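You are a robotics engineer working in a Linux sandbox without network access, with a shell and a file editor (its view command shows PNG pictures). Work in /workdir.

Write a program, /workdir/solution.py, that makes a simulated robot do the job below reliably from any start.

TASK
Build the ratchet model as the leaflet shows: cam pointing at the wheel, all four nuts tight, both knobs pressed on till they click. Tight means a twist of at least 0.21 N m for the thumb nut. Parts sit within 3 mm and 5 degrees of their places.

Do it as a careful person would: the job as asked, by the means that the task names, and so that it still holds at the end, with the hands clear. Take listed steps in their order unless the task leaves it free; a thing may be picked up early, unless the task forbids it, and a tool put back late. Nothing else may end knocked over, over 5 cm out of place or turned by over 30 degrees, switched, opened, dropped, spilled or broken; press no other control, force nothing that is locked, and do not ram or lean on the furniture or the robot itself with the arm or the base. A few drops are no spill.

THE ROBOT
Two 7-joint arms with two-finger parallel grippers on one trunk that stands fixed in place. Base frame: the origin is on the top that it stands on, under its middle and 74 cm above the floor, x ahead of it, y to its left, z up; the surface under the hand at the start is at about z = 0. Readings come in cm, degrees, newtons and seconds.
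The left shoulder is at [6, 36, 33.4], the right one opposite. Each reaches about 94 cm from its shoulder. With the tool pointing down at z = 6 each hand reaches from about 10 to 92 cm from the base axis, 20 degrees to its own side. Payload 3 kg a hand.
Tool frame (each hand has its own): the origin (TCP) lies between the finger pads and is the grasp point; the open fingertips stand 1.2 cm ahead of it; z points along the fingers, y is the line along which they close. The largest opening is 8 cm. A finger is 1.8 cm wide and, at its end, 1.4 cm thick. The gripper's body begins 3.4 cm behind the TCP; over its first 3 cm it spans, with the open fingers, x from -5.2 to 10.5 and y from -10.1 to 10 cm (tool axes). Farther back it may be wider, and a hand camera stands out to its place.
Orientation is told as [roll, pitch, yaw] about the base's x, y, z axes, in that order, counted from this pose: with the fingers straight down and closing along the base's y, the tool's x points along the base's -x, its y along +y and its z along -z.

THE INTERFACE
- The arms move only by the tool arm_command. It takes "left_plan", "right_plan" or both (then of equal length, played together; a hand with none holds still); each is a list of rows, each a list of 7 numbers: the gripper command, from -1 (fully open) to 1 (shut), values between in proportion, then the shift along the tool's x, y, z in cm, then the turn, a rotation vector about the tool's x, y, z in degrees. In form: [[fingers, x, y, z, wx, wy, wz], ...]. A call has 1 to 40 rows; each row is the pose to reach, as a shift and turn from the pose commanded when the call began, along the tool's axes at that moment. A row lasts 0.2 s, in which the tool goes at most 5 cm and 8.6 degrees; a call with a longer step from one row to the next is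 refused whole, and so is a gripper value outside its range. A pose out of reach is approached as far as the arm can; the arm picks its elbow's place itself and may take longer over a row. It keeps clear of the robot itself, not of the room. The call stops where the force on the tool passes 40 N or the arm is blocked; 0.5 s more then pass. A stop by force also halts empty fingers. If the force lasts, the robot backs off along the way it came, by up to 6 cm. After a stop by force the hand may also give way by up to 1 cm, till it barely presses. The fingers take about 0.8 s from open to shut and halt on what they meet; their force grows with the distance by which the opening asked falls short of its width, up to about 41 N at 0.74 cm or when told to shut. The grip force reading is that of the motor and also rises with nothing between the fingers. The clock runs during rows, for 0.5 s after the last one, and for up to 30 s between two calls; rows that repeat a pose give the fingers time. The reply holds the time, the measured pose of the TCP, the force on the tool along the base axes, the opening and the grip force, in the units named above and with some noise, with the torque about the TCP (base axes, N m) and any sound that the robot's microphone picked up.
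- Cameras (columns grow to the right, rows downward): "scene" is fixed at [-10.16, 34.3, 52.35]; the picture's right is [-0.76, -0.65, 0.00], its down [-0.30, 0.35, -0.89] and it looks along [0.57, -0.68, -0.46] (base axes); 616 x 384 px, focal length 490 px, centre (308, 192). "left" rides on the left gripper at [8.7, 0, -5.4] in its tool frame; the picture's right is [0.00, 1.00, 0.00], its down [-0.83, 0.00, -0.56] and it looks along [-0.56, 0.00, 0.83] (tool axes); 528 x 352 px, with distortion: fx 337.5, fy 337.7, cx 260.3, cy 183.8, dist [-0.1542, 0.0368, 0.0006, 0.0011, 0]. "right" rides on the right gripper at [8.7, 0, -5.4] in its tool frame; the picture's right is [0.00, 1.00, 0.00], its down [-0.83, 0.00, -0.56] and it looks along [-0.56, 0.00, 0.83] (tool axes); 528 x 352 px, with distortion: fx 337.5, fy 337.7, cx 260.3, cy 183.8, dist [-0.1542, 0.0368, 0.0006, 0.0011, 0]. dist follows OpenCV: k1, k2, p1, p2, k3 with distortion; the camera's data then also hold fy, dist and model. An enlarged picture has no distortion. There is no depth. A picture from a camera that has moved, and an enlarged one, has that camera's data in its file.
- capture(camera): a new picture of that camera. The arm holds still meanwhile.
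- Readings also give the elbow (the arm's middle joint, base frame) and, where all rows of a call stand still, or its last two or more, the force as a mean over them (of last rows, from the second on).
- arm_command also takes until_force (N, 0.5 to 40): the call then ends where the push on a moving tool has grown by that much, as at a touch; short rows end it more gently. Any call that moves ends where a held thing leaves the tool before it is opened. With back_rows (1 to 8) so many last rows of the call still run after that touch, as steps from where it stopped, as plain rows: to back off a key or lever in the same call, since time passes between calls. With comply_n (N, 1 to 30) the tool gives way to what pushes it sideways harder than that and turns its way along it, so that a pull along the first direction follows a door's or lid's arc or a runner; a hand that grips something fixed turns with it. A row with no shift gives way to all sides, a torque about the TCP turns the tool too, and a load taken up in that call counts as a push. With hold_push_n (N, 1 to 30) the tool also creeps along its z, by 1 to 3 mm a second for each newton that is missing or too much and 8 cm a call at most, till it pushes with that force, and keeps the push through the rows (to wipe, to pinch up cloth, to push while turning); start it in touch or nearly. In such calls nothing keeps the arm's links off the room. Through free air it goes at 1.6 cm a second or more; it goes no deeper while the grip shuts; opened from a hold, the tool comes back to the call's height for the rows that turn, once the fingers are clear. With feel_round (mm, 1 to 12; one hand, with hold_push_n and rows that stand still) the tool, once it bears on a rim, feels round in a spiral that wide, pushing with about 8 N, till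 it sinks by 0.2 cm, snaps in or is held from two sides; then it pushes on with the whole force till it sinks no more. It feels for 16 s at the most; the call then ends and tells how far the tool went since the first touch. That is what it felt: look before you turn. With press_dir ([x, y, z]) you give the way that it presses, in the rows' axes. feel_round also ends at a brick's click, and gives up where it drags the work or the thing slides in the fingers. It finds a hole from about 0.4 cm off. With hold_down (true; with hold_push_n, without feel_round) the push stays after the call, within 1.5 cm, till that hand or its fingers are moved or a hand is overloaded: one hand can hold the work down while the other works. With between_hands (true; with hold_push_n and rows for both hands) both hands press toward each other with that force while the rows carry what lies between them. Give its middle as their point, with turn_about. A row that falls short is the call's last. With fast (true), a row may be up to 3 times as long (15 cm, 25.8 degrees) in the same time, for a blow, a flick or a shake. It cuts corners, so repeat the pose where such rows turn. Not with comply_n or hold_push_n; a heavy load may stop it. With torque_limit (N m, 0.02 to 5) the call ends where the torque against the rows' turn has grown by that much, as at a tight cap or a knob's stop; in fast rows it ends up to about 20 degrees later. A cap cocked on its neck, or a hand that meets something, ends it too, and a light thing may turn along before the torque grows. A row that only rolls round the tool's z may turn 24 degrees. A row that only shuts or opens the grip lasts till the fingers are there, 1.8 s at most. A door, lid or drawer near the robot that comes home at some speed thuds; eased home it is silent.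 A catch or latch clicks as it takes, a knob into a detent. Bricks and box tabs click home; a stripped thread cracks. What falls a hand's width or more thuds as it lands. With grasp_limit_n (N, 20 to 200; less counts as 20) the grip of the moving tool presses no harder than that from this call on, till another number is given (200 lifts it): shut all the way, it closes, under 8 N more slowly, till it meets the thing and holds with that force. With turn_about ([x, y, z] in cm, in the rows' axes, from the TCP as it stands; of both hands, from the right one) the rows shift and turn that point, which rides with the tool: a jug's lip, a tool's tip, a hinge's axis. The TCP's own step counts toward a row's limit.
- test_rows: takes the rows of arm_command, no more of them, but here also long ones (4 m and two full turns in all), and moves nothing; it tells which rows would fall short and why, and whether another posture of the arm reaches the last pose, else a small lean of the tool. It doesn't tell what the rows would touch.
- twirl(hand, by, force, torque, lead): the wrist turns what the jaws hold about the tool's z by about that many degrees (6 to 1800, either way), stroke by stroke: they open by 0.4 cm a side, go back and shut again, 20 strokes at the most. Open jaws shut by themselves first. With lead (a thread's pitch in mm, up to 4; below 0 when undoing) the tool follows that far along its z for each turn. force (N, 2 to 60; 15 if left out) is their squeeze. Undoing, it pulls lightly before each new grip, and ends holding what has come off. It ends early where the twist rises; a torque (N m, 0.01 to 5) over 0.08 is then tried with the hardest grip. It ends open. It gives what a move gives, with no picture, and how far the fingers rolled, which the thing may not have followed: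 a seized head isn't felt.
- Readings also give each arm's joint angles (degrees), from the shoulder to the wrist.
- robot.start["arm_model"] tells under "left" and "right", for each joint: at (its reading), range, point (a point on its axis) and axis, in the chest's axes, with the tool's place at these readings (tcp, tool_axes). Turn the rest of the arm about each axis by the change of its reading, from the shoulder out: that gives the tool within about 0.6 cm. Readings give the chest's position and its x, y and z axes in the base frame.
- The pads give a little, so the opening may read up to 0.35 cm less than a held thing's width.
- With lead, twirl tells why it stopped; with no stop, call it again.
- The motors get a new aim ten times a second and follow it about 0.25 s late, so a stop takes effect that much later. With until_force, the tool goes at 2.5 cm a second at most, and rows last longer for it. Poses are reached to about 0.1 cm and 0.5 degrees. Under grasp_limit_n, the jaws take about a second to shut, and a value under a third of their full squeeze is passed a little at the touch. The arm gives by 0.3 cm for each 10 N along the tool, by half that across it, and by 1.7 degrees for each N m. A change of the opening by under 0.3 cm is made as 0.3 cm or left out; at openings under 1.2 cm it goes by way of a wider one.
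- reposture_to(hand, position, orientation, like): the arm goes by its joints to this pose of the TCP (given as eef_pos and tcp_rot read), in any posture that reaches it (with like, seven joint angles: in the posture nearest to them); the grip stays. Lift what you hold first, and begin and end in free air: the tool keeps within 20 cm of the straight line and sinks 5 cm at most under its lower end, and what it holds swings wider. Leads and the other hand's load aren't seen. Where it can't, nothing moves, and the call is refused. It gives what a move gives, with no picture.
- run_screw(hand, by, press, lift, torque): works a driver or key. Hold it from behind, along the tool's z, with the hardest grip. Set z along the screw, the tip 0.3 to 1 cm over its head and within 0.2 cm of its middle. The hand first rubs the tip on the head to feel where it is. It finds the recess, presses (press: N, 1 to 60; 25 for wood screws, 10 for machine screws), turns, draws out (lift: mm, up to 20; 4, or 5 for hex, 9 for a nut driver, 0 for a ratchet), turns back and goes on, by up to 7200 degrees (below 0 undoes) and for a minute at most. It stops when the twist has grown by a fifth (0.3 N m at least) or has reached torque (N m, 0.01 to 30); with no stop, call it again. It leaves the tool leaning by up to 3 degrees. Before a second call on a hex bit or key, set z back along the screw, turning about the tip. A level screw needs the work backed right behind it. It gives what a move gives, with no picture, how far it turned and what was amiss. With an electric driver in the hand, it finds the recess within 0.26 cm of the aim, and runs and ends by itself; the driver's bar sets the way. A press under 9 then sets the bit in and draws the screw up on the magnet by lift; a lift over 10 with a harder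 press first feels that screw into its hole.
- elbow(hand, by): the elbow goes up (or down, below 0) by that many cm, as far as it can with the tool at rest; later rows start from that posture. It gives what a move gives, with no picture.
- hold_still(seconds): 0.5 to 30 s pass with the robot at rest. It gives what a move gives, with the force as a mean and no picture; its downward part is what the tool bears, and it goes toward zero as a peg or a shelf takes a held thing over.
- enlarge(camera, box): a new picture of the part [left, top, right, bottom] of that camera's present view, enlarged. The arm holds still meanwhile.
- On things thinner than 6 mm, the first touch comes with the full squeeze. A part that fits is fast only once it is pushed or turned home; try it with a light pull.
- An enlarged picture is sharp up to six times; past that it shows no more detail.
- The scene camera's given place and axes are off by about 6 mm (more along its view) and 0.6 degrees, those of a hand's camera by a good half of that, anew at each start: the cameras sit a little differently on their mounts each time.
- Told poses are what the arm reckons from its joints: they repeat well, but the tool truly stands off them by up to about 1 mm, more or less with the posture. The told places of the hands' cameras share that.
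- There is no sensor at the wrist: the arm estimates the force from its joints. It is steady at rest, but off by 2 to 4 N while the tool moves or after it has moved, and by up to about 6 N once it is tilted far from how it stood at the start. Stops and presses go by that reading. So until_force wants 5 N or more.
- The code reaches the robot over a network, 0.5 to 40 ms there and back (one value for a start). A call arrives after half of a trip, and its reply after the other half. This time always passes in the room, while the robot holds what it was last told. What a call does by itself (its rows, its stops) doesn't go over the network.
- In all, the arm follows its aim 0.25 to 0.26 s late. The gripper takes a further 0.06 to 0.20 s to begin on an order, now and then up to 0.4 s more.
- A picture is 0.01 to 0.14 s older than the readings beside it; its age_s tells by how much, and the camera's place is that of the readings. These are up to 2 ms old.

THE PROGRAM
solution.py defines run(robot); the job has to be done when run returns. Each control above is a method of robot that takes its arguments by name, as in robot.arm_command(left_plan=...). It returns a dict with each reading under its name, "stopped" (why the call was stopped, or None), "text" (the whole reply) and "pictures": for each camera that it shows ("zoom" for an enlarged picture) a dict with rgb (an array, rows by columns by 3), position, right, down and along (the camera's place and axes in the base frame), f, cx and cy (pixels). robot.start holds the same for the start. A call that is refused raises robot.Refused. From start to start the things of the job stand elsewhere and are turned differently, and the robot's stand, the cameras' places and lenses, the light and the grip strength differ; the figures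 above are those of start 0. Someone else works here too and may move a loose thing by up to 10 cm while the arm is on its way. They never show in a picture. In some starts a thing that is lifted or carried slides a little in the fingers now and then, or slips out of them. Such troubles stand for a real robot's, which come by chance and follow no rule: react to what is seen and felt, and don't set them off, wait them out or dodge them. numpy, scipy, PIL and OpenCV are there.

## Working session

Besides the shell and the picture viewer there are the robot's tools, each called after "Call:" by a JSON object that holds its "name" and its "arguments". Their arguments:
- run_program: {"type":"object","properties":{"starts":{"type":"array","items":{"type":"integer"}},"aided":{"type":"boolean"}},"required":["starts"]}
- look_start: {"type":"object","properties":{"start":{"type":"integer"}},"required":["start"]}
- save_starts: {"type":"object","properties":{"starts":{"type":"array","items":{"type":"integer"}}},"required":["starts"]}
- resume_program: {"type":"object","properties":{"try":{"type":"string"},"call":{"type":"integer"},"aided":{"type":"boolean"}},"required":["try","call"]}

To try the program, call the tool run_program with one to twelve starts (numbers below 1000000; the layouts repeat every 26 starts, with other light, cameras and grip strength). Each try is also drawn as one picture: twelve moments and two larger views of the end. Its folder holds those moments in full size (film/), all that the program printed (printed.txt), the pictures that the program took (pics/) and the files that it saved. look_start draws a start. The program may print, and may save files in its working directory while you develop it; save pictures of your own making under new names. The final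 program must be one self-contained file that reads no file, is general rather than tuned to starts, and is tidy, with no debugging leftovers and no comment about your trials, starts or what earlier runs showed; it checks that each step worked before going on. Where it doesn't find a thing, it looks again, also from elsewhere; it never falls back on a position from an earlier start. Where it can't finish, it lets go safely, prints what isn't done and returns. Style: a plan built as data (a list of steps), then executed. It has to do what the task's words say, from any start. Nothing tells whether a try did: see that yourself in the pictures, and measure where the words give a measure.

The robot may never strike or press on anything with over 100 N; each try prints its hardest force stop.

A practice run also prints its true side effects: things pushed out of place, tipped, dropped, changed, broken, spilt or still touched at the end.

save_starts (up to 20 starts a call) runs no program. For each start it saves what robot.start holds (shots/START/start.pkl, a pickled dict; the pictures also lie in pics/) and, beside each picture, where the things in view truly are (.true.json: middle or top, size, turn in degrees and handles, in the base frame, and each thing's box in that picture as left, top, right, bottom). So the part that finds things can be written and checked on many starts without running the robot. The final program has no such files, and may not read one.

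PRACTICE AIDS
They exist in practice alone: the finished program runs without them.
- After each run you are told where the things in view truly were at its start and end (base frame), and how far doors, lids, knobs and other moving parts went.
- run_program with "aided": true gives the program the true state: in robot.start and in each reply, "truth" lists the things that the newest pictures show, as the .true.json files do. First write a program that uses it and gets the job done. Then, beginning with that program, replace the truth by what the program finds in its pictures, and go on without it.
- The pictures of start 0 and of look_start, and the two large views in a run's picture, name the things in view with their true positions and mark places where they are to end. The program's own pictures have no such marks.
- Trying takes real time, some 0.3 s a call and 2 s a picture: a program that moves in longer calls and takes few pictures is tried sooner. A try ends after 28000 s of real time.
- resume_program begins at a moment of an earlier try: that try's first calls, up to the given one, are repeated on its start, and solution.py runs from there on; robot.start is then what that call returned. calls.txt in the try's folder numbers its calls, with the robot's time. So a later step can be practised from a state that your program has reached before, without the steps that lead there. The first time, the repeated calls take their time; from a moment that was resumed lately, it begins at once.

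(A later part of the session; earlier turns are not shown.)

View /workdir/v/m.png

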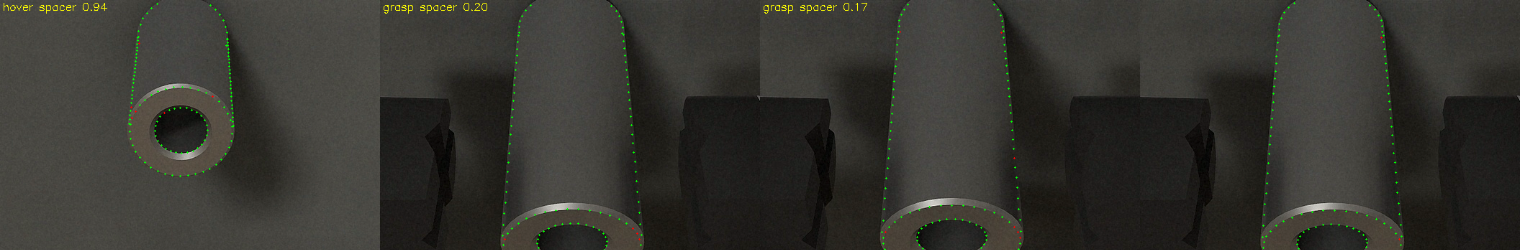

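```bash
cd /workdir; wc -l src/*; cat src/9_job.py
```

```text
   114 src/1_basics.py
   178 src/2_parts.py
    75 src/3_room.py
   378 src/4_arm.py
   151 src/5_views.py
   232 src/6_fitting.py
   115 src/6_fitting_b.py
   293 src/7_scene.py
   353 src/8_planner.py
   610 src/9_job.py
  2499 total


# ---------------------------------------------------------------- the work

IN_HAND = (0.15, 0.02, 0.05, 0, 0, 2)    # with y along the closing line and z up
SLID_IN_HAND = (0.3, 0.02, 0.3, 0.5, 4, 1.5)
ON_SEAT = (0.05, 0.05, 0.5, 0, 0, 10)
HAUL_LIFT = 0.8    # the base slides evenly only while the corner that is drawn is eased off the table
THREAD_LEAD = 0.125 / 360    # cm for each degree
OVERTURN = 120    # how far a nut is turned past the end of its thread before it is tried
TEST_ROLL, TIGHT_TWIST = 60, 0.1    # degrees; N m that the arm still reads on average once the fingers have slid
TRIES = 12


@dataclass
class Place:
    """Where a part belongs on the base."""
    kind: Kind
    seat: np.ndarray    # its pose when it is home
    entry: float        # height of the top of what it goes onto
    rest: float = 0.0   # how high over its seat it stays until it is screwed or pressed home
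    beside: tuple = ()  # the places of the parts that could swing into its way


class Builder:
    """Carries out the steps of the plan."""

    def __init__(self, robot):
        self.room = Room()
        self.scene = Scene(self.room)
        self.arms = [Arm(robot, side, self.room) for side in ("right", "left")]
        self.arms[0].other, self.arms[1].other = self.arms[::-1]
        for arm in self.arms:
            arm.camera = Camera(arm)
        self.arm = self.arms[0]    # the one at work
        self.origin = None         # where its load was taken up
        self.target = np.eye(4)    # the pose that it last set out for
        self.strayed = set()       # the kinds of which a part has been missed at its place

    @property
    def base(self):
        return self.scene.things(BASE)[0]

    def seated(self, place):
        """The part that has been put in a place, if any."""
        return next((thing for thing in self.scene.things(place.kind)
                     if thing.seat is not None and apart(thing.seat, place.seat) < 1), None)

    # ------------------------------------------------------------ looking

    def clear_up(self):
        """Take both hands from wherever they start to their resting places, high over the table."""
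        balls = np.vstack([arm.chain.balls(arm.joints) for arm in self.arms])
        radii = np.tile(BALLS[:, 3], 2) + 2
        near_walls = [(np.array([0.0, 1.0]), -52.0), (np.array([-1.0, 0.0]), -72.0)]
        self.room.walls = [(normal, min(offset, (balls[:, :2] @ normal - radii).min())) for normal, offset in near_walls]
        for arm in self.arms[::-1]:
            if arm.tool[2, 3] < TALLEST + 6:
                arm.move(raised(arm.tool, TALLEST + 6 - arm.tool[2, 3]), until_force=15)
            arm.travel(arm.rest)
        self.room.walls = near_walls

    def survey(self):
        """Find the wall, the fixed things and the parts, and measure the right hand's camera on the base."""
        scene, camera = self.scene, self.arm.camera
        if not scene.stations:
            self.clear_up()
        self.room.things, scene.sightings = [], []
        for eye, target in (((34, -36, 52), (36, -46, 0)), ((38, -32, 56), (38, -54, 0)), ((30, -26, 50), (32, -40, 0))):
            views = scene.look_from(camera, eye, target)
            if wall := side_wall(*table_masks(views)[:2]):
                break
        else:
            raise Trouble("the table's edge was not found")
        self.room.walls[0], scene.stations = wall, [views]
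        scene.scan(camera, views)
        for x, y, target_x, target_y in STATIONS:
            with suppress(Trouble):
                scene.stations.append(scene.look_from(camera, (x, wall[1] + y, 48), (target_x, wall[1] + target_y, 0)))
                scene.scan(camera, scene.stations[-1])
        scene.chart()
        scene.search(camera, self.arm.tool[:3, 3], [BASE])
        if not scene.things(BASE):
            raise Trouble("the base was not found")
        scene.calibrate(camera)
        scene.chart()
        if scene.missing():
            scene.search(camera, self.arm.tool[:3, 3])
            scene.chart()

    def use(self, arm):
        """Make an arm the working one."""
        self.room.update([arm.load])
        arm.other.travel(arm.other.rest, tolerance=4)
        self.arm = arm
        if not arm.camera.calibrated:
            self.scene.look_from(arm.camera, (34, -8, 50), (34, -12, 0))
            self.scene.calibrate(arm.camera)

    def close_up(self, thing, margin):
        return self.arm.camera.close(carry(thing.frame, thing.kind.middle), min(thing.kind.reach + margin, 6))

    def measure_base(self, views):
        base, others, slack = self.base, self.scene.others(self.base), (0.5, 0.5, 0.08, 0.1, 0.1, 2)
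        match = refine(BASE, base.frame, views, others, slack)
        if match.support < 0.8:
            match = max(match, locate(BASE, base.frame, views, others, 1.0, slack), key=lambda match: match.support)
        if DEBUG: DEBUG('base', views, BASE, base.frame, [match])
        if match.support < 0.6:
            raise Astray(base)
        self.scene.move_base(match.frame)

    def measure_seated(self, thing, overhead=False):
        """See how a part sits on the base; returns how far it is from its seat."""
        if overhead:
            self.scene.look_over(self.arm.camera, carry(thing.frame, thing.kind.middle), height=26)
        self.measure_base([self.arm.camera.wide()])
        views = [self.close_up(thing, 1.0)] + [self.arm.camera.wide() for _ in range(thing.kind is COVER)]
        others = self.scene.others(thing)
        match = max(refine(thing.kind, thing.frame, views, others, ON_SEAT),
                    locate(thing.kind, thing.frame, views, others, 0.5, ON_SEAT), key=lambda match: match.support)
        if DEBUG: DEBUG('placed', views, thing.kind, thing.frame, [match])
        error = unscrew(inverse(thing.frame) @ match.frame)
        if match.support > 0.45 and match.shown > 0.04 and length(error[:2]) < 0.3:
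            return error
        if overhead:
            raise Astray(thing, "is not in its place")
        return self.measure_seated(thing, overhead=True)

    def check_hold(self):
        """See how the load sits in the fingers."""
        arm, thing = self.arm, self.arm.load
        views, axes = [self.close_up(thing, 0.8)], levelled(arm.tool @ upright(0, 0, 0, 90))[:3, :3] @ turn("z", 90)
        match = locate(thing.kind, thing.frame, views, (), 0.3, IN_HAND, (1, 0, 0, 0, 0, 0), axes)
        if match.support < 0.7:
            slid = locate(thing.kind, thing.frame, views, (), 1.0, SLID_IN_HAND, (1, 0, 1, 0, 1, 0), axes)
            match = slid if slid.support > match.support + 0.3 else match
        if DEBUG: DEBUG('hold', views, thing.kind, thing.frame, [match])
        if match.support > 0.7:
            arm.grip, thing.frame = inverse(arm.tool) @ match.frame, match.frame

    # ------------------------------------------------------------ taking and putting down

    def come_over(self, arm, approach):
        self.use(arm)
        self.target = approach.tool
        arm.travel(approach.hover)
        if not arm.load:
            arm.set_fingers(approach.opening)
        arm.settle()

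    def first_approach(self, planner, tools, opening, lift):
        for arm in self.arms:
            for approach in planner.approaches(arm, tools, [opening], [(0, lift)]):
                return arm, approach
        raise Trouble(f"the {planner.kind.name} is out of reach")

    def descend(self, approach, tool):
        """Go down from over a pose to it, with empty fingers; tells whether the way was free."""
        arm = self.arm
        arm.move(pose(0.75 * approach.lift) @ tool)
        for force in (8, 9):
            if not arm.move(tool, until_force=force)["stopped"] or arm.tool[2, 3] < tool[2, 3] + 0.2:
                return True
        if DEBUG: print('   blocked', (arm.tool - tool)[:3, 3], arm.force, 'lowest %.2f' % lowest_of_hand(arm.tool))
        arm.failed.append(approach.tool)
        return False

    def take(self, way):
        arm, thing, approach, kind = way.arm, way.thing, way.take, way.thing.kind
        grip, others = inverse(thing.frame) @ approach.tool, self.scene.others(thing)

        def note(match, least):
            if match.support > least:
                thing.frame = match.frame if kind.closing or thing.toppled else pose(match.frame[:3, 3], thing.frame[:3, :3])
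            elif match.shown > 0.3:
                raise Astray(thing)

        self.come_over(arm, approach)
        views = [self.close_up(thing, 1.2)] + [arm.camera.wide() for _ in range(kind is COVER)]
        match = locate(kind, thing.frame, views, others)
        if match.support < 0.75 and thing.frame[2, 3] < 0.3 and not thing.toppled:
            rival = recognise(kind, views, carry(thing.frame, kind.middle), 2, others)
            match = rival if rival and rival.support > match.support + 0.1 else match
        if DEBUG: DEBUG('hover', views, kind, thing.frame, [match])
        note(match, 0.35)
        change = unscrew(inverse(approach.tool) @ thing.frame @ grip)
        if length(change[:3]) > 1.2 or length(change[3:]) > 12:
            raise Trouble(f"the {kind.name} stands otherwise than was thought")
        if not self.descend(approach, thing.frame @ grip):
            raise Astray(thing)
        if way.rough and lowest_of_hand(arm.tool) < 0.3:
            arm.shift((0, 0, 0.03 - lowest_of_hand(arm.tool)), step=0.1, until_force=6)
        if not way.rough:
            views.append(self.close_up(thing, 0.6))
            near = locate(kind, thing.frame, views[-1:], others, 0.3)
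            if DEBUG: DEBUG('grasp', views, kind, thing.frame, [near])
            if near.support < 0.3 and locate(kind, thing.frame, views[-1:], others, 1.5).support > 0.6:
                raise Astray(thing)
            start = near.frame if near.support > 0.4 else thing.frame
            note(refine(kind, start, views, others, (0.2, 0.2, 0.1, 0, 0, 2), (0.2, 0.1)), 0.3)
            arm.move(thing.frame @ grip)
        arm.set_fingers(0)
        if DEBUG: print('   width', arm.width, arm.settle()[arm.side + '_finger_force'])
        if arm.width < 0.7 or not (way.rough or -0.8 < arm.width - kind.width < 0.25):
            raise Astray(thing, "is not between the fingers")
        pinched = thing.centre if way.rough else thing.frame[:3, 3]
        thing.frame = pose(arm.tool[:3, 1] * ((arm.tool[:3, 3] - pinched) @ arm.tool[:3, 1])) @ thing.frame
        arm.load, arm.grip = thing, inverse(arm.tool) @ thing.frame
        self.origin = Approach(arm.tool, arm.joints, approach.hover, approach.lift, approach.opening, 0)
        if arm.shift(approach.lift)["stopped"]:
            raise Trouble(f"the {kind.name} caught on something")

    def set_down(self, approach):
        """Put the load on the table."""
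        arm, thing = self.arm, self.arm.load
        self.come_over(arm, approach)
        arm.move(pose(0.15 * approach.lift) @ approach.tool, until_force=10)
        arm.move(raised(approach.tool, 0.6), until_force=10)
        arm.move(raised(approach.tool, -min(0.3, lowest_of_hand(approach.tool) - 0.05)), step=0.3, until_force=7)
        arm.load, thing.frame = None, upright(*thing.frame[:2, 3], 0, yaw_of(thing.frame))
        arm.set_fingers(min(arm.width + 0.8, max(approach.opening, arm.width + 0.5)))
        arm.move(pose(approach.lift) @ approach.tool)
        self.room.update()
        return thing

    def relay(self, way):
        """Move a thing to a free spot on the table."""
        self.take(way)
        thing = self.set_down(way.put)
        if way.rough:
            self.arm.set_fingers(OPEN)
            self.scene.find_again(self.arm.camera, thing)

    def slide_out(self, thing, arm, approach, shift):
        """Draw a thing out of a corner with one fingertip."""
        self.come_over(arm, approach)
        with suppress(Refusal):
            arm.move(raised(approach.tool, 0.6), until_force=10)
            arm.move(raised(pose(shift) @ approach.tool, 0.6), until_force=10)
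            arm.shift((0, 0, -1.1), step=0.15, until_force=6)
        if DEBUG: print('   touch', (arm.tool - pose(shift) @ approach.tool)[:3, 3], arm.force, arm.joints)
        arm.shift((0, 0, -0.2))
        arm.shift(-shift, step=0.4, hold_push_n=8)
        if DEBUG: print('   drawn', (arm.tool - approach.tool)[:3, 3], arm.force, arm.joints)
        arm.rise_to(approach.height)
        self.scene.fallen.add(thing.kind)
        self.scene.find_again(arm.camera, thing)

    def way_to_free(self, thing):
        """A way to take a loose neighbour of a thing to a distance."""
        neighbours = [other for other in self.scene.others(thing) if other.seat is None and other.kind is not BASE
                      and not other.toppled and apart(other.frame, thing.frame) < 11 + other.kind.extent]
        reserved = length(MAP[..., :2] - thing.centre[:2]) < 14
        return first(way for other in sorted(neighbours, key=lambda other: apart(other.frame, thing.frame))
                     for way in Planner(self.room, other).relays(self.arms, None, LEANS, reserved))

    def fetch(self, place):
        """Take up a part in a hold that will put it in a place, and return that way; a fallen part is seen to first."""
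        kind, leans = place.kind, (0,) if place.kind is NUT else LEANS
        for _ in range(10):
            goal = self.base.frame @ place.seat
            if not self.scene.loose(kind):
                self.scene.find(self.arm.camera, kind, goal[:3, 3])
            loose = sorted(self.scene.loose(kind), key=lambda thing: (not thing.toppled, apart(thing.frame, goal)))
            if not loose:
                raise Trouble(f"no {kind.name} was found")
            planners = [Planner(self.room, thing) for thing in [thing for thing in loose if thing.frame[2, 3] > 0.3] or loose]
            if loose[0].toppled:
                way = first(Planner(self.room, loose[0]).rightings(self.arms))
            elif way := first(way for planner in planners for way in planner.ways(
                    self.arms, planner.thing.frame, [goal], leans, self.base.centre[:2])):
                self.take(way)
                return way
            else:
                way = first(way for planner in planners for way in planner.relays(self.arms, goal, leans))
                if not way and not any(planners[0].stops(self.arms, goal, leans)) and self.make_room(([place.seat[:2, 3]], 26.0)):
                    continue
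            if way := way or self.way_to_free(loose[0]):
                self.relay(way)
            elif slide := first(Planner(self.room, loose[0]).slides(self.arms)):
                self.slide_out(loose[0], *slide)
            else:
                break
        raise Astray(loose[0], "cannot be brought to its place")
< truncated lines 298-316 >
...eturn count > 0

    def draw_base(self, haul):
        arm, base = haul.arm, self.base
        grip = inverse(base.frame) @ haul.take.tool
        self.come_over(arm, haul.take)
        self.measure_base([arm.camera.wide()])
        if not self.descend(haul.take, base.frame @ grip):
            raise Astray(base, "is in the hand's way")
        arm.set_fingers(0)
        if not 0.5 < arm.width < 1.4:
            raise Astray(base, "is not between the fingers")
        start, pieces = arm.tool, int(length(haul.shift) / 4) + 1
        arm.shift((0, 0, HAUL_LIFT), step=0.2)
        for _ in range(pieces):
            if arm.shift(haul.shift / pieces, step=0.15)["stopped"] or arm.width < 0.5:
                arm.failed.append(haul.take.tool)
                break
            if DEBUG: print('   drawn', arm.force, arm.width, (arm.tool - start)[:3, 3].round(1))
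        else:
            arm.shift((0, 0, -HAUL_LIFT), step=0.2)
        arm.set_fingers(POST_OPENING)
        place = arm.tool[:3, 3] * (1, 1, 0)
        arm.rise_to(haul.take.height)
        distance = round(length(place[:2] - start[:2, 3]))
        spin = yaw_of(drawn_along(base.frame, haul.post, haul.shift / length(haul.shift), distance)[-1])
        guesses = [upright(*place, spin + error) @ pose(-haul.post * (1, 1, 0)) for error in (0, 10, -10, 20, -20)]
        self.scene.move_base(guesses[0])
        self.room.update()
        self.scene.find_base(self.scene.look_over(arm.camera, base.frame[:3, 3]), guesses)
        if DEBUG: print('   base turned', wrapped(yaw_of(base.frame) - spin).round(), 'more than thought')

    def bring(self, place, approach):
        """Carry the load to just above what it goes onto; returns the seat that it is lined up with."""
        arm, thing = self.arm, self.arm.load
        seat = inverse(self.base.frame) @ approach.tool @ arm.grip
        seat = place.seat if thing.kind.closing else pose(place.seat[:3, 3], turn("z", yaw_of(seat)))

        def go_to(height, **guards):
            return arm.move(raised(self.base.frame @ seat, height - seat[2, 3]) @ inverse(arm.grip), **guards)

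        self.come_over(arm, approach)
        self.check_hold()
        views = [arm.camera.wide()]
        self.measure_base(views)
        arm.failed.append(approach.tool)
        go_to(min(thing.frame[2, 3], CARRY_HEIGHT - 1.5))
        go_to(place.entry + 0.7, until_force=10)
        self.check_hold()
        self.measure_base(views + [arm.camera.wide()])
        go_to(place.entry + 0.3, step=0.3)
        return seat

    def lower(self, place, seat):
        """Let the load down its post, feeling for the way in if it comes to stand on the rim."""
        arm, thing = self.arm, self.arm.load
        goal = raised(self.base.frame @ seat, place.rest)
        on_rim = max(place.entry - goal[2, 3] - 1.0, (place.entry - goal[2, 3]) / 2)
        for force in (7, 10, 10, 12):
            arm.move(raised(goal, -0.25) @ inverse(arm.grip), step=0.3, until_force=force)
            height = thing.frame[2, 3] - goal[2, 3]
            if DEBUG: print('   down %.2f' % height, arm.force)
            if height < 0.15:
                break
            if force == 10 and height > on_rim:
                arm.play(np.zeros((3, 6)), hold_push_n=8, feel_round=3, press_dir=(-arm.tool[2, :3]).tolist())
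                if thing.frame[2, 3] < goal[2, 3] + height - 0.15:
                    goal = pose((*thing.frame[:2, 3], goal[2, 3]), goal[:3, :3])
        if height > on_rim:
            raise Trouble(f"the {thing.kind.name} does not go onto its post")
        thing.proud = height

    def put(self, place):
        """Fetch a part, put it on its post, and see that it sits well; if it does not, it counts as loose again."""
        thing = self.seated(place)
        if not thing:
            for neighbour in place.beside:
                self.put(neighbour)
            way = self.fetch(place)
            arm, thing = way.arm, way.thing
            seat = self.bring(place, way.put)
            thing.proud, clicks = np.inf, arm.clicks
            with suppress(Slipped):
                self.lower(place, seat)
            arm.load, thing.seat, thing.clicked = None, raised(seat, place.rest), arm.clicks > clicks
            self.scene.move_base(self.base.frame)
            arm.set_fingers(release_opening(thing.kind))
            arm.rise_to(way.put.height)
            arm.set_fingers(OPEN)
        try:
            error = self.measure_seated(thing)
        except Astray as trouble:
            trouble.thing.seat = None
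            self.strayed.add(trouble.thing.kind)
            raise
        if DEBUG: print('   placed', error[[0, 1, 2, 5]].round(2))
        thing.proud = min(thing.proud, error[2])
        if thing.proud > 0.4 or (thing.kind.closing and abs(error[5]) > 3.5):
            thing.frame, thing.seat = thing.frame @ screw(error), None
            raise Trouble(f"the {thing.kind.name} does not sit well")

    def mean_twist(self):
        """The twist against the hand as it rolls on in small steps."""
        readings = []
        for _ in range(TEST_ROLL // 3):
            self.arm.roll(3)
            readings.append(self.arm.twist)
        if DEBUG: print('   twists %.3f' % np.mean(readings), np.round(readings, 2))
        return np.mean(readings)

    def tighten(self, place):
        """Screw a nut down stroke by stroke, until it holds against the hardest grip and the fingers slide round it."""
        nut = self.seated(place)
        planner = Planner(self.room, nut)
        options = [(option, arm) for arm in self.arms if (option := planner.sweep(arm))]
        if not options:
            raise Trouble("there is no room to turn the nut")
        (_, approach, stroke), arm = min(options, key=lambda pair: pair[0][0] + 25 * self.arms.index(pair[1]))
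        grip = inverse(nut.frame) @ approach.tool
        self.come_over(arm, approach)
        self.measure_base([arm.camera.wide()])
        if not self.descend(approach, nut.frame @ grip):
            raise Astray(self.base, "is in the hand's way")
        idle = self.mean_twist()
        arm.roll(-TEST_ROLL)
        to_go = (nut.seat[2, 3] - place.seat[2, 3]) / THREAD_LEAD
        while to_go > -1800:
            arm.move(nut.frame @ grip, step=0.3)
            start = arm.joints[6]
            arm.set_fingers(0)
            if abs(arm.width - NUT.width) > 0.4:
                raise Astray(self.base, "has no nut between the fingers")
            if to_go < -OVERTURN and self.mean_twist() - idle > TIGHT_TWIST:
                break
            roll = min(stroke - (arm.joints[6] - start), max(to_go + OVERTURN + 20, 180 if to_go < -OVERTURN else 0))
            arm.roll(roll, 0.1 + np.clip(to_go, 0, roll) * THREAD_LEAD, torque_limit=0.8)
            to_go -= max(arm.joints[6] - start, 20)
            nut.seat = pose(place.seat[:3, 3] + (0, 0, max(to_go, 0) * THREAD_LEAD), nut.seat[:3, :3])
            self.scene.move_base(self.base.frame)
            if DEBUG: print('   stroke %.0f/%.0f togo %.0f z %.2f' % (arm.joints[6] - start, stroke, to_go, arm.tool[2, 3]), arm.force, arm.twist)
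            arm.set_fingers(approach.opening)
            arm.roll(start - arm.joints[6], -0.1)
        else:
            raise Trouble("the nut does not come tight")
        arm.set_fingers(approach.opening)
        arm.rise_to(approach.height)
        arm.set_fingers(OPEN)
        error = self.measure_seated(nut)
        if DEBUG: print('   nut home', error[[0, 1, 2]].round(2))
        if error[2] > 0.3:
            nut.seat = raised(nut.seat, error[2])
            raise Trouble("the nut is not down on the cover")

    def press(self, place):
        """Press a knob down its shaft with shut fingers until it clicks."""
        knob = self.seated(place)
        planner, top = Planner(self.room, knob), pose((0, 0, place.kind.height + FINGERTIP), FINGERS_DOWN)
        tools = [frame @ top for frame in turned_round(place.kind, knob.frame)]
        arm, approach = self.first_approach(planner, tools, 0, 3.0)
        grip = inverse(knob.frame) @ approach.tool
        self.come_over(arm, approach)
        self.measure_base([arm.camera.wide()])
        arm.move(raised(knob.frame @ grip, 0.5), until_force=10)
        for force in (28, 33):
            clicks = arm.clicks
            arm.move(raised(knob.frame @ grip, -1.8), step=0.08, until_force=force)
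            knob.clicked |= arm.clicks > clicks
            if DEBUG: print('   pressed', knob.clicked, arm.force, (arm.tool - knob.frame @ grip)[:3, 3].round(2))
            arm.move(raised(knob.frame @ grip, 0.5))
            if knob.clicked:
                break
        arm.move(pose(approach.lift) @ knob.frame @ grip)
        if not knob.clicked:
            raise Trouble(f"the {knob.kind.name} did not click")
        knob.seat = pose(place.seat[:3, 3], knob.seat[:3, :3])

    def aim(self, cam_place, knob_place):
        """See that the cam still points at the wheel; if not, turn it back by its knob."""
        cam, knob = self.seated(cam_place), self.seated(knob_place)
        for _ in range(5):
            self.room.update()
            error = self.measure_seated(cam, overhead=True)[5]
            if DEBUG: print('   cam off by %.1f' % error)
            if abs(error) < 2:
                return
            grip, planner = grip_for(knob.kind, 0, 0), Planner(self.room, knob)
            tools = [frame @ grip for frame in turned_round(knob.kind, knob.frame)]
            arm, approach = self.first_approach(planner, tools, knob.kind.width + 0.8, 4.0)
            grip = inverse(knob.frame) @ approach.tool
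            self.come_over(arm, approach)
            self.measure_base([arm.camera.wide()])
            if not self.descend(approach, knob.frame @ grip):
                raise Astray(self.base, "is in the hand's way")
            arm.set_fingers(0)
            arm.roll(error)
            arm.set_fingers(approach.opening)
            arm.shift(approach.lift)
            arm.set_fingers(OPEN)
        raise Trouble("the cam does not point at the wheel")

    def withdraw(self):
        self.back_off()
        self.room.update()
        for arm in (self.arm, self.arm.other):
            arm.travel(arm.rest)

    # ------------------------------------------------------------ when something goes wrong

    def back_off(self):
        """Let go of what is not carried, rise from the work, and put any load back where it came from."""
        arm = self.arm
        if not arm.load and arm.fingers == 1 and arm.width > 0.3:
            arm.set_fingers(arm.width + 0.7)
        with suppress(Trouble):
            height = arm.load.frame[2, 3] if arm.load else arm.tool[2, 3] - 2
            if height < CARRY_HEIGHT:
                arm.shift((0, 0, CARRY_HEIGHT - height))
        return [self.set_down(self.origin)] if arm.load else []

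    def recover(self, trouble):
        """Back off and bring what is known of the table up to date."""
        if isinstance(trouble, Refusal):
            self.arm.failed.append(self.target)
        doubted, scene = self.back_off(), self.scene
        if not self.arm.camera.calibrated:
            self.use(self.arms[0])
        if not self.arm.camera.calibrated:
            return
        thing = getattr(trouble, "thing", None)
        self.arm.set_fingers(OPEN)
        if thing and thing.kind is not BASE and thing.seat is None:
            doubted.append(thing)
            if thing.kind.falls and (isinstance(trouble, Slipped) or thing.kind in self.strayed):
                scene.fallen.add(thing.kind)
            self.strayed.add(thing.kind)
        else:
            scene.find_base(scene.look_over(self.arm.camera, self.base.frame[:3, 3]))
        for thing in set(doubted):
            scene.find_again(self.arm.camera, thing)

    def attempt(self, step):
        """Carry out a step, with several tries; returns the last trouble if it could not be done."""
        trouble = None
        for arm in self.arms:
            arm.failed = []
        for _ in range(TRIES):
            try:
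                if trouble:
                    self.recover(trouble)
                step.action(self, *step.arguments)
                return None
            except (Trouble, ValueError, IndexError, cv2.error) as error:
                print(f"{step.words}: {error}")
                trouble = error
        return trouble


# ---------------------------------------------------------------- the plan

@dataclass
class Step:
    words: str
    action: object
    arguments: tuple = ()


def putting(place, where):
    return Step(f"put the {place.kind.name} {where}", Builder.put, (place,))


STATIONS = [(32, 42, 34, 40), (34, 70, 36, 70), (22, 55, 14, 55), (26, 18, 18, 14), (52, 15, 56, 11)]
STUD_TOP = FACE + 5.7
PAWLS = (Place(GREEN_PAWL, upright(*PAWL_PINS[0], FACE), FACE + 2.2), Place(RED_PAWL, upright(*PAWL_PINS[1], FACE), FACE + 2.2))
CAM_PLACE = Place(CAM, upright(*CAM_PIN, FACE), FACE + 2.2, beside=PAWLS)
NUTS = [Place(NUT, upright(*stud, 5.88), STUD_TOP, rest=0.74) for stud in STUDS]
KNOBS = [Place(YELLOW_KNOB, upright(*CAM_PIN, 6.1), FACE + 5.8, rest=0.18),
         Place(PURPLE_KNOB, upright(*MAIN_POST, 6.1), FACE + 6.0, rest=0.18)]
PLAN = [
    Step("find the parts", Builder.survey),
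    Step("make room for the works", Builder.make_room, (ROOM_FOR_WORKS,)),
    putting(Place(BUSH, upright(*MAIN_POST, FACE), FACE + 2.8), "on the main post"),
    putting(Place(WHEEL, upright(*MAIN_POST, FACE + 1.0), FACE + 2.8), "on the bush"),
    *(putting(place, "on its pin") for place in PAWLS),
    putting(CAM_PLACE, "between the pawls, pointing at the wheel"),
    putting(Place(BLOCK, upright(1.8, 5.2, FACE), FACE + 1.6, beside=PAWLS[:1]), "beside the green pawl"),
    putting(Place(BLOCK, upright(1.8, -5.2, FACE, 180), FACE + 1.6, beside=PAWLS[1:]), "beside the red pawl"),
    Step("make room for the spacers", Builder.make_room, (ROOM_FOR_SPACERS,)),
    *(putting(Place(SPACER, upright(*stud, FACE), STUD_TOP), f"on stud {n}") for n, stud in enumerate(STUDS, 1)),
    putting(Place(COVER, upright(0, 0, FACE + 3.8), FACE + 6.0), "on the spacers"),
    Step("make room for the nuts", Builder.make_room, (ROOM_FOR_NUTS,)),
    *(step for n, place in enumerate(NUTS, 1)
      for step in (putting(place, f"on stud {n}"), Step(f"tighten nut {n}", Builder.tighten, (place,)))),
    *(step for place in KNOBS
      for step in (putting(place, "on its shaft"), Step(f"press the {place.kind.name} on", Builder.press, (place,)))),
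    Step("see that the cam points at the wheel", Builder.aim, (CAM_PLACE, KNOBS[0])),
    Step("take the hands clear", Builder.withdraw),
]


def run(robot):
    builder = Builder(robot)
    for number, step in enumerate(PLAN):
        if builder.attempt(step):
            builder.attempt(PLAN[-1])
            print("Not done: " + "; ".join(step.words for step in PLAN[number:]) + ".")
            return
    print("The ratchet model is built.")
```

```bash
cd /workdir; cat src/1_basics.py src/2_parts.py src/3_room.py
```

```text
"""Build the ratchet model as its leaflet shows.

The hand cameras survey the table and measure every part against its drawing; the arms move on paths
checked against what was seen.  The job itself is the list PLAN near the end of the file.
Lengths are in cm, angles in degrees, forces in N; a pose is a 4 x 4 matrix in the base frame.
"""
import itertools
from contextlib import suppress
from dataclasses import dataclass
from functools import cache, cached_property, lru_cache

import cv2
import numpy as np
from scipy import ndimage
from scipy.spatial.transform import Rotation


class Trouble(Exception):
    """Something did not go as planned; the step may be tried again."""


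class Refusal(Trouble):
    """The arm cannot make a move."""


class Astray(Trouble):
    """A thing is not where it was thought to be."""

    def __init__(self, thing, words="is not where it was"):
        super().__init__(f"the {thing.kind.name} {words}")
        self.thing = thing


class Slipped(Astray):
    def __init__(self, thing):
        super().__init__(thing, "slipped out of the fingers")


# ---------------------------------------------------------------- poses

def pose(place=(0, 0, 0), axes=np.eye(3)):
    """A pose, or a stack of them, from places and axes."""
    result = np.zeros(np.broadcast_shapes(np.shape(place)[:-1], np.shape(axes)[:-2]) + (4, 4))
    result[..., :3, :3], result[..., :3, 3], result[..., 3, 3] = axes, place, 1
    return result


def turn(axis, degrees):
    return Rotation.from_euler(axis, degrees, degrees=True).as_matrix()


def upright(x, y, z=0.0, yaw=0.0):
    return pose((x, y, z), turn("z", yaw))


def screw(vector):
    """The pose made of a shift and a rotation vector."""
    return pose(vector[:3], Rotation.from_rotvec(vector[3:], degrees=True).as_matrix())


def unscrew(frame):
    return np.r_[frame[:3, 3], Rotation.from_matrix(frame[:3, :3]).as_rotvec(degrees=True)]


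def raised(frame, height):
    return pose((0, 0, height)) @ frame


def carry(frame, points):
    """Points given in a frame, or in each of a stack of frames, as seen from outside."""
    return np.asarray(points) @ np.swapaxes(frame[..., :3, :3], -1, -2) + (frame[:3, 3] if frame.ndim == 2 else frame[:, None, :3, 3])


def lowest(frame, points):
    """The height of the lowest of some points that are given in a frame, or in each of a stack of frames."""
    return (frame[..., 2, :3] @ points.T).min(-1) + frame[..., 2, 3]


def yaw_of(frame):
    return np.degrees(np.arctan2(frame[1, 0], frame[0, 0]))


def levelled(frame):
    return upright(*frame[:3, 3], yaw_of(frame))


def tilt_of(frame):
    return np.degrees(np.arccos(np.clip(frame[..., 2, 2], -1, 1)))


def wrapped(degrees):
    return (degrees + 180) % 360 - 180


def length(vectors):
    return np.linalg.norm(vectors, axis=-1)


def apart(a, b):
    """How far two poses lie from each other on the table."""
    return length(a[:2, 3] - b[:2, 3])


def first(items):
    return next(iter(items), None)


def in_pieces(function, items, size):
    """Apply a function that gives a number for each item to a long array, a piece at a time to save memory."""
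    return np.concatenate([np.zeros(0)] + [function(items[start:start + size]) for start in range(0, len(items), size)])


inverse = np.linalg.inv
FINGERS_DOWN = np.diag([-1.0, 1.0, -1.0])


# ---------------------------------------------------------------- the drawings of the parts

@dataclass(frozen=True, eq=False)
class Prism:
    """An upright convex prism.  With low == high it is a flat figure, such as the rim of a bore."""
    outline: np.ndarray
    low: float
    high: float
    radius: float = 0.0    # of a cylinder
    chamfer: float = 0.0   # round a cylinder's top
    shade: tuple = (0, 0, 0)    # how its red, green and blue differ from what is round it, if that is known
    drawn: bool = True     # whether its edges are looked for in pictures
    own: bool = True       # whether it has the part's own colour
    clear: bool = False

    def corners(self, levels=None):
        return np.array([(*xy, z) for z in levels or (self.low, self.high) for xy in self.outline])

    @cached_property
    def faces(self):
        """The outward normals of the faces and their distances from the origin."""
        sides = np.roll(self.outline, -1, axis=0) - self.outline
        normals = np.c_[sides[:, 1], -sides[:, 0], 0 * sides[:, 0]] / length(sides)[:, None]
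        limits = (normals[:, :2] * self.outline).sum(1)
        return np.vstack([normals, (0, 0, 1), (0, 0, -1)]), np.r_[limits, self.high, -self.low]


def disc(radius, low, high, x=0.0, y=0.0, **looks):
    angles = np.linspace(0, 2 * np.pi, 20, endpoint=False)
    return Prism(np.c_[x + radius * np.cos(angles), y + radius * np.sin(angles)], low, high, radius, **looks)


def brick(half_x, half_y, low, high, x=0.0, y=0.0, **looks):
    return Prism(np.array([(1, 1), (-1, 1), (-1, -1), (1, -1)]) * (half_x, half_y) + (x, y), low, high, **looks)


def plate(corners, low, high, **looks):
    return Prism(cv2.convexHull(np.float32(corners))[:, 0].astype(float), low, high, **looks)


DARKER, YELLOWER, GOLDEN = (-0.58, -0.58, -0.58), (0, 2.2, -2.0), (1.2, 0.6, -1.8)


def bore(radius, height, x=0.0, y=0.0):
    return disc(radius, height, height, x, y, shade=DARKER, own=False)


@dataclass(frozen=True, eq=False)
class Kind:
    """A kind of part, drawn upright with the origin under its main axis."""
    name: str
    colour: str
    prisms: tuple
    width: float = 0.0      # between the fingers
    tips: float = 0.0       # height of the fingertips over the part's underside
    closing: tuple = ()     # yaws of the tool over the part, best first; none for a round part
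    count: int = 1
    spine: tuple = (0,)     # places along its x axis at which it can be pinched
    level: float = 0.0      # height at which the part shows best from above
    sign: tuple = ()        # a colour and the points that have it: tells the part from itself turned round
    falls: tuple = ()       # its sides that may be up after a fall
    reversible: bool = False    # whether it is the same upside down

    @cached_property
    def height(self):
        return max(prism.high for prism in self.prisms)

    @cached_property
    def middle(self):
        corners = np.vstack([prism.outline for prism in self.prisms if prism.own])
        return np.r_[(corners.min(0) + corners.max(0)) / 2, self.level]

    @cached_property
    def reach(self):
        """How far from its axis it has its own colour."""
        return max(length(prism.outline).max() for prism in self.prisms if prism.own)

    @cached_property
    def extent(self):
        return max(length(prism.outline).max() for prism in self.prisms)

    @cached_property
    def corners(self):
        return np.vstack([prism.corners() for prism in self.prisms])

    @cached_property
    def centre(self):
        return np.r_[self.middle[:2], self.height / 2]

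    @cached_property
    def rests(self):
        """The ways in which it can lie, upright first, each as a pose with its centre at the origin."""
        angles = [(np.degrees(np.arctan2(np.hypot(x, y), z)), np.degrees(np.arctan2(y, x))) for x, y, z in ((0, 0, 1), *self.falls)]
        return [pose(axes=turn("y", -tilt) @ turn("z", -yaw)) @ pose(-self.centre) for tilt, yaw in angles]


FACE = 1.6
SIDE, UNDERSIDE = (1, 0, 0), (0, 0, -1)
MAIN_POST, CAM_PIN = (-3.8, 0.0), (3.0, 0.0)
PAWL_PINS = [(4.8, 3.0), (4.8, -3.0)]
BLOCK_PINS = [(x, y) for y in (5.2, -5.2) for x in (1.0, 2.6)]
STUDS = [(9.0, 6.0), (9.0, -6.0), (-9.0, -6.0), (-9.0, 6.0)]


def pawl(name, colour, side):
    lever = [(-0.6, 0.8), (-0.6, -0.8), (-5.0, 0.57), (-5.0, -0.57), (-5.38, 0.15 * side)]
    return Kind(name, colour, (disc(0.98, 0, 2.18), plate(lever, 0, 2.18), bore(0.44, 2.13), bore(0.44, 0)),
                width=2.0, tips=0.7, closing=(0, 180), level=1.2, spine=(0, -2.2, -4.2),
                falls=((0.08, 1, 0), (0.08, -1, 0), UNDERSIDE))


def post(radius, height, place):
    return disc(radius, FACE, FACE + height, *place, drawn=False, own=False)


BASE = Kind("base", "cream", (
    brick(10.5, 7.5, 0, FACE, drawn=False, own=False), brick(10.1, 7.1, FACE, FACE, shade=YELLOWER),
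    post(0.6, 2.8, MAIN_POST), post(0.4, 1.5, CAM_PIN), *(post(0.4, 1.9, pin) for pin in PAWL_PINS),
    *(post(0.3, 1.5, pin) for pin in BLOCK_PINS), *(post(0.4, 5.7, stud) for stud in STUDS)),
    closing=(0,), level=FACE, sign=("green", [(x, y, FACE) for x in np.arange(6.2, 9.6, 0.1) for y in (2.7, 3, 3.3)]))
BUSH = Kind("bush", "bronze", (disc(1.3, 0.05, 0.95), bore(0.63, 0.88), bore(0.63, 0)),
            width=2.6, tips=0.2, level=0.7, falls=(SIDE,), reversible=True)
WHEEL = Kind("wheel", "steel", (
    disc(4.08, 0, 1.2), disc(1.3, 1.2, 2.5), disc(0.8, 2.5, 5.0, chamfer=0.15), disc(3.47, 1.2, 1.2, own=False)),
    width=1.6, tips=3.0, level=1.2)
GREEN_PAWL, RED_PAWL = pawl("green pawl", "green", 1), pawl("red pawl", "red", -1)
CAM = Kind("cam", "yellow", (
    disc(1.29, 0, 2.14), plate([(-0.4, 1.24), (-0.4, -1.24), (-2.33, 0.27), (-2.33, -0.27)], 0, 2.14),
    disc(0.6, 2.14, 5.78, chamfer=0.14, own=False), bore(0.44, 0)),
    width=1.2, tips=3.2, closing=tuple(sorted(range(-165, 181, 15), key=abs)), level=1.2, falls=((0.45, 0.89, 0), (0.45, -0.89, 0)))
BLOCK = Kind("spring block", "black", (
    brick(1.48, 0.68, 0, 2.18), brick(0.45, 0.38, 0.65, 1.55, y=-1.07, drawn=False, own=False),
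    *(bore(0.37, z, x) for x in (0.8, -0.8) for z in (0, 2.18))), width=3.0, tips=1.45, closing=(90, 270), count=2, level=1.2,
    spine=(0, 1, -1), sign=("bronze", [(x, y, 1.5) for x in (-0.2, 0, 0.2) for y in (-1.25, -1.35)]),
    falls=(SIDE, (0, 1, 0), (0, -1, 0)), reversible=True)
SPACER = Kind("spacer", "steel", (disc(0.88, 0, 3.76, chamfer=0.02), bore(0.44, 3.69), bore(0.44, 0)),
              width=1.8, tips=2.0, count=4, level=3.8, falls=(SIDE,), reversible=True)
COVER = Kind("cover", "purple", (
    brick(10.3, 7.3, 0, 0.3, drawn=False, own=False, clear=True), brick(0.5, 2.5, 0.3, 2.3),
    *(disc(radius, 0.3, 0.3, *place, own=False) for radius, place in
      [(1.06, MAIN_POST), (0.86, CAM_PIN)] + [(0.62, stud) for stud in STUDS])),
    width=1.0, tips=0.7, closing=(90, 270), level=1.3)
NUT = Kind("thumb nut", "bronze", (disc(1.39, 0.54, 1.46), disc(0.8, 0, 0.54), bore(0.44, 1.45), bore(0.44, 0)),
           width=2.8, tips=0.35, count=4, level=1.0, falls=(SIDE, UNDERSIDE))
YELLOW_KNOB = Kind("yellow knob", "yellow", (disc(1.27, 0.04, 2.08, chamfer=0.07, shade=GOLDEN), bore(0.63, 0)),
                   width=2.6, tips=0.6, level=1.1, falls=(SIDE, UNDERSIDE))
PURPLE_KNOB = Kind("purple knob", "purple", (disc(1.97, 0.08, 3.16, chamfer=0.07), bore(0.83, 0)),
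                   width=4.0, tips=1.2, level=1.6, falls=(SIDE, UNDERSIDE))
KINDS = (BASE, GREEN_PAWL, RED_PAWL, CAM, YELLOW_KNOB, PURPLE_KNOB, COVER, BUSH, NUT, WHEEL, BLOCK, SPACER)


@dataclass(eq=False)
class Thing:
    kind: Kind
    frame: np.ndarray
    support: float = 0.0       # how well it matched when it was found
    seat: np.ndarray = None    # once built in: its pose on the base
    proud: float = 0.0         # how far over its seat it was felt to stop
    clicked: bool = False      # whether it was heard to snap on

    @property
    def centre(self):
        return carry(self.frame, self.kind.centre)

    @property
    def toppled(self):
        return tilt_of(self.frame) > 6

    def clearance(self, points):
        """How far each of some points is from it, counted up to 1 cm.  What lies under a standing part counts as in it."""
        local, floor = carry(inverse(self.frame), points), -1 if self.toppled else -np.inf
        near = (length(local[..., :2]) < self.kind.extent + 1) & (local[..., 2] > floor) & (local[..., 2] < self.kind.height + 1)
        gaps, faces = np.ones(near.shape), slice(None if self.toppled else -1)
        for normals, limits in (prism.faces for prism in self.kind.prisms if prism.high > prism.low and near.any()):
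            gaps[near] = np.minimum(gaps[near], (local[near] @ normals[faces].T - limits[faces]).max(1))
        return gaps


# ---------------------------------------------------------------- what the arms must keep clear of

CORNER, CELL, CELLS = np.array([-10.0, -100.0]), 0.25, (360, 600)    # the map of the table
TALLEST = 28.0      # nothing on the table is taken to be higher
WALL_GAP = 1.5      # from the table's edge to the wall
RAIL_HEIGHT, RAIL_DEPTH = 21.0, 1.2    # from about this height on, a rail may stand out from the wall


def balls_along(start, end, radius, count):
    return [(*point, radius) for point in np.linspace(start, end, count)]


MAST = np.array([(0, 0, 1.2, 5.2)] + [(x, y, 9.8, 1.3) for x in (6, 4, 2, 0, -3, -6) for y in (-1.6, 1.6)]
                + balls_along((-0.4, -0.3, 5), (-16, 0, 79), 3.3, 26))


def cell_of(points):
    return (np.asarray(points)[..., :2] - CORNER) / CELL


def at_cells(grid, points):
    cells = np.clip(np.rint(cell_of(points)).astype(int), 0, np.array(CELLS) - 1)
    return grid[cells[..., 0], cells[..., 1]]


def grown(grid, by):
    size = 2 * int(round(by / CELL)) + 1
    return cv2.dilate(grid, cv2.getStructuringElement(cv2.MORPH_ELLIPSE, (size, size)))


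def fill(image, pixels, value):
    """Paint the convex hull of some pixels."""
    return cv2.fillConvexPoly(image, cv2.convexHull(np.int32(np.clip(pixels, -9999, 9999) * 16)), value, shift=4)


def outline_mask(thing, prism):
    """The cells of the map over which one prism of a thing stands, and the height of its top."""
    corners = carry(thing.frame, prism.corners())
    return fill(np.zeros(CELLS, np.uint8), cell_of(corners)[:, ::-1], 1), corners[:, 2].max()


class Room:
    """Walls, the fixed things on the table and the parts, as far as they have been seen."""

    def __init__(self):
        self.walls = []    # the table's edges along them: (unit normal towards the robot, offset)
        self.fixtures = np.full(CELLS, TALLEST, np.float32)
        self.things = []
        self.random = np.random.default_rng(0)
        self.update()

    def heights(self, without=()):
        grid = self.fixtures.copy()
        for thing in self.things:
            for prism in thing.kind.prisms if thing not in without else ():
                if prism.high > prism.low:
                    mask, top = outline_mask(thing, prism)
                    grid = np.maximum(grid, mask * np.float32(top))
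        return grid

    def update(self, without=()):
        """Work out, in cubes of 1 cm, how far every point is from what stands on the table."""
        coarse = grown(self.heights(without), 0.5)[::4, ::4]
        self.distances = ndimage.distance_transform_edt(np.arange(45) > coarse[..., None] + 0.4)

    def to_table(self, points):
        index = np.concatenate([points[..., :2] - CORNER, points[..., 2:]], -1)
        inside = ndimage.map_coordinates(self.distances, np.moveaxis(index, -1, 0), order=1, mode="nearest")
        return inside + np.maximum(points[..., 2] - 44, 0) + np.minimum(points[..., 2], 0)

    def to_walls(self, points):
        edges = np.min([points[..., :2] @ normal - offset for normal, offset in self.walls], axis=0)
        return edges + WALL_GAP - RAIL_DEPTH * (points[..., 2] > RAIL_HEIGHT)
```

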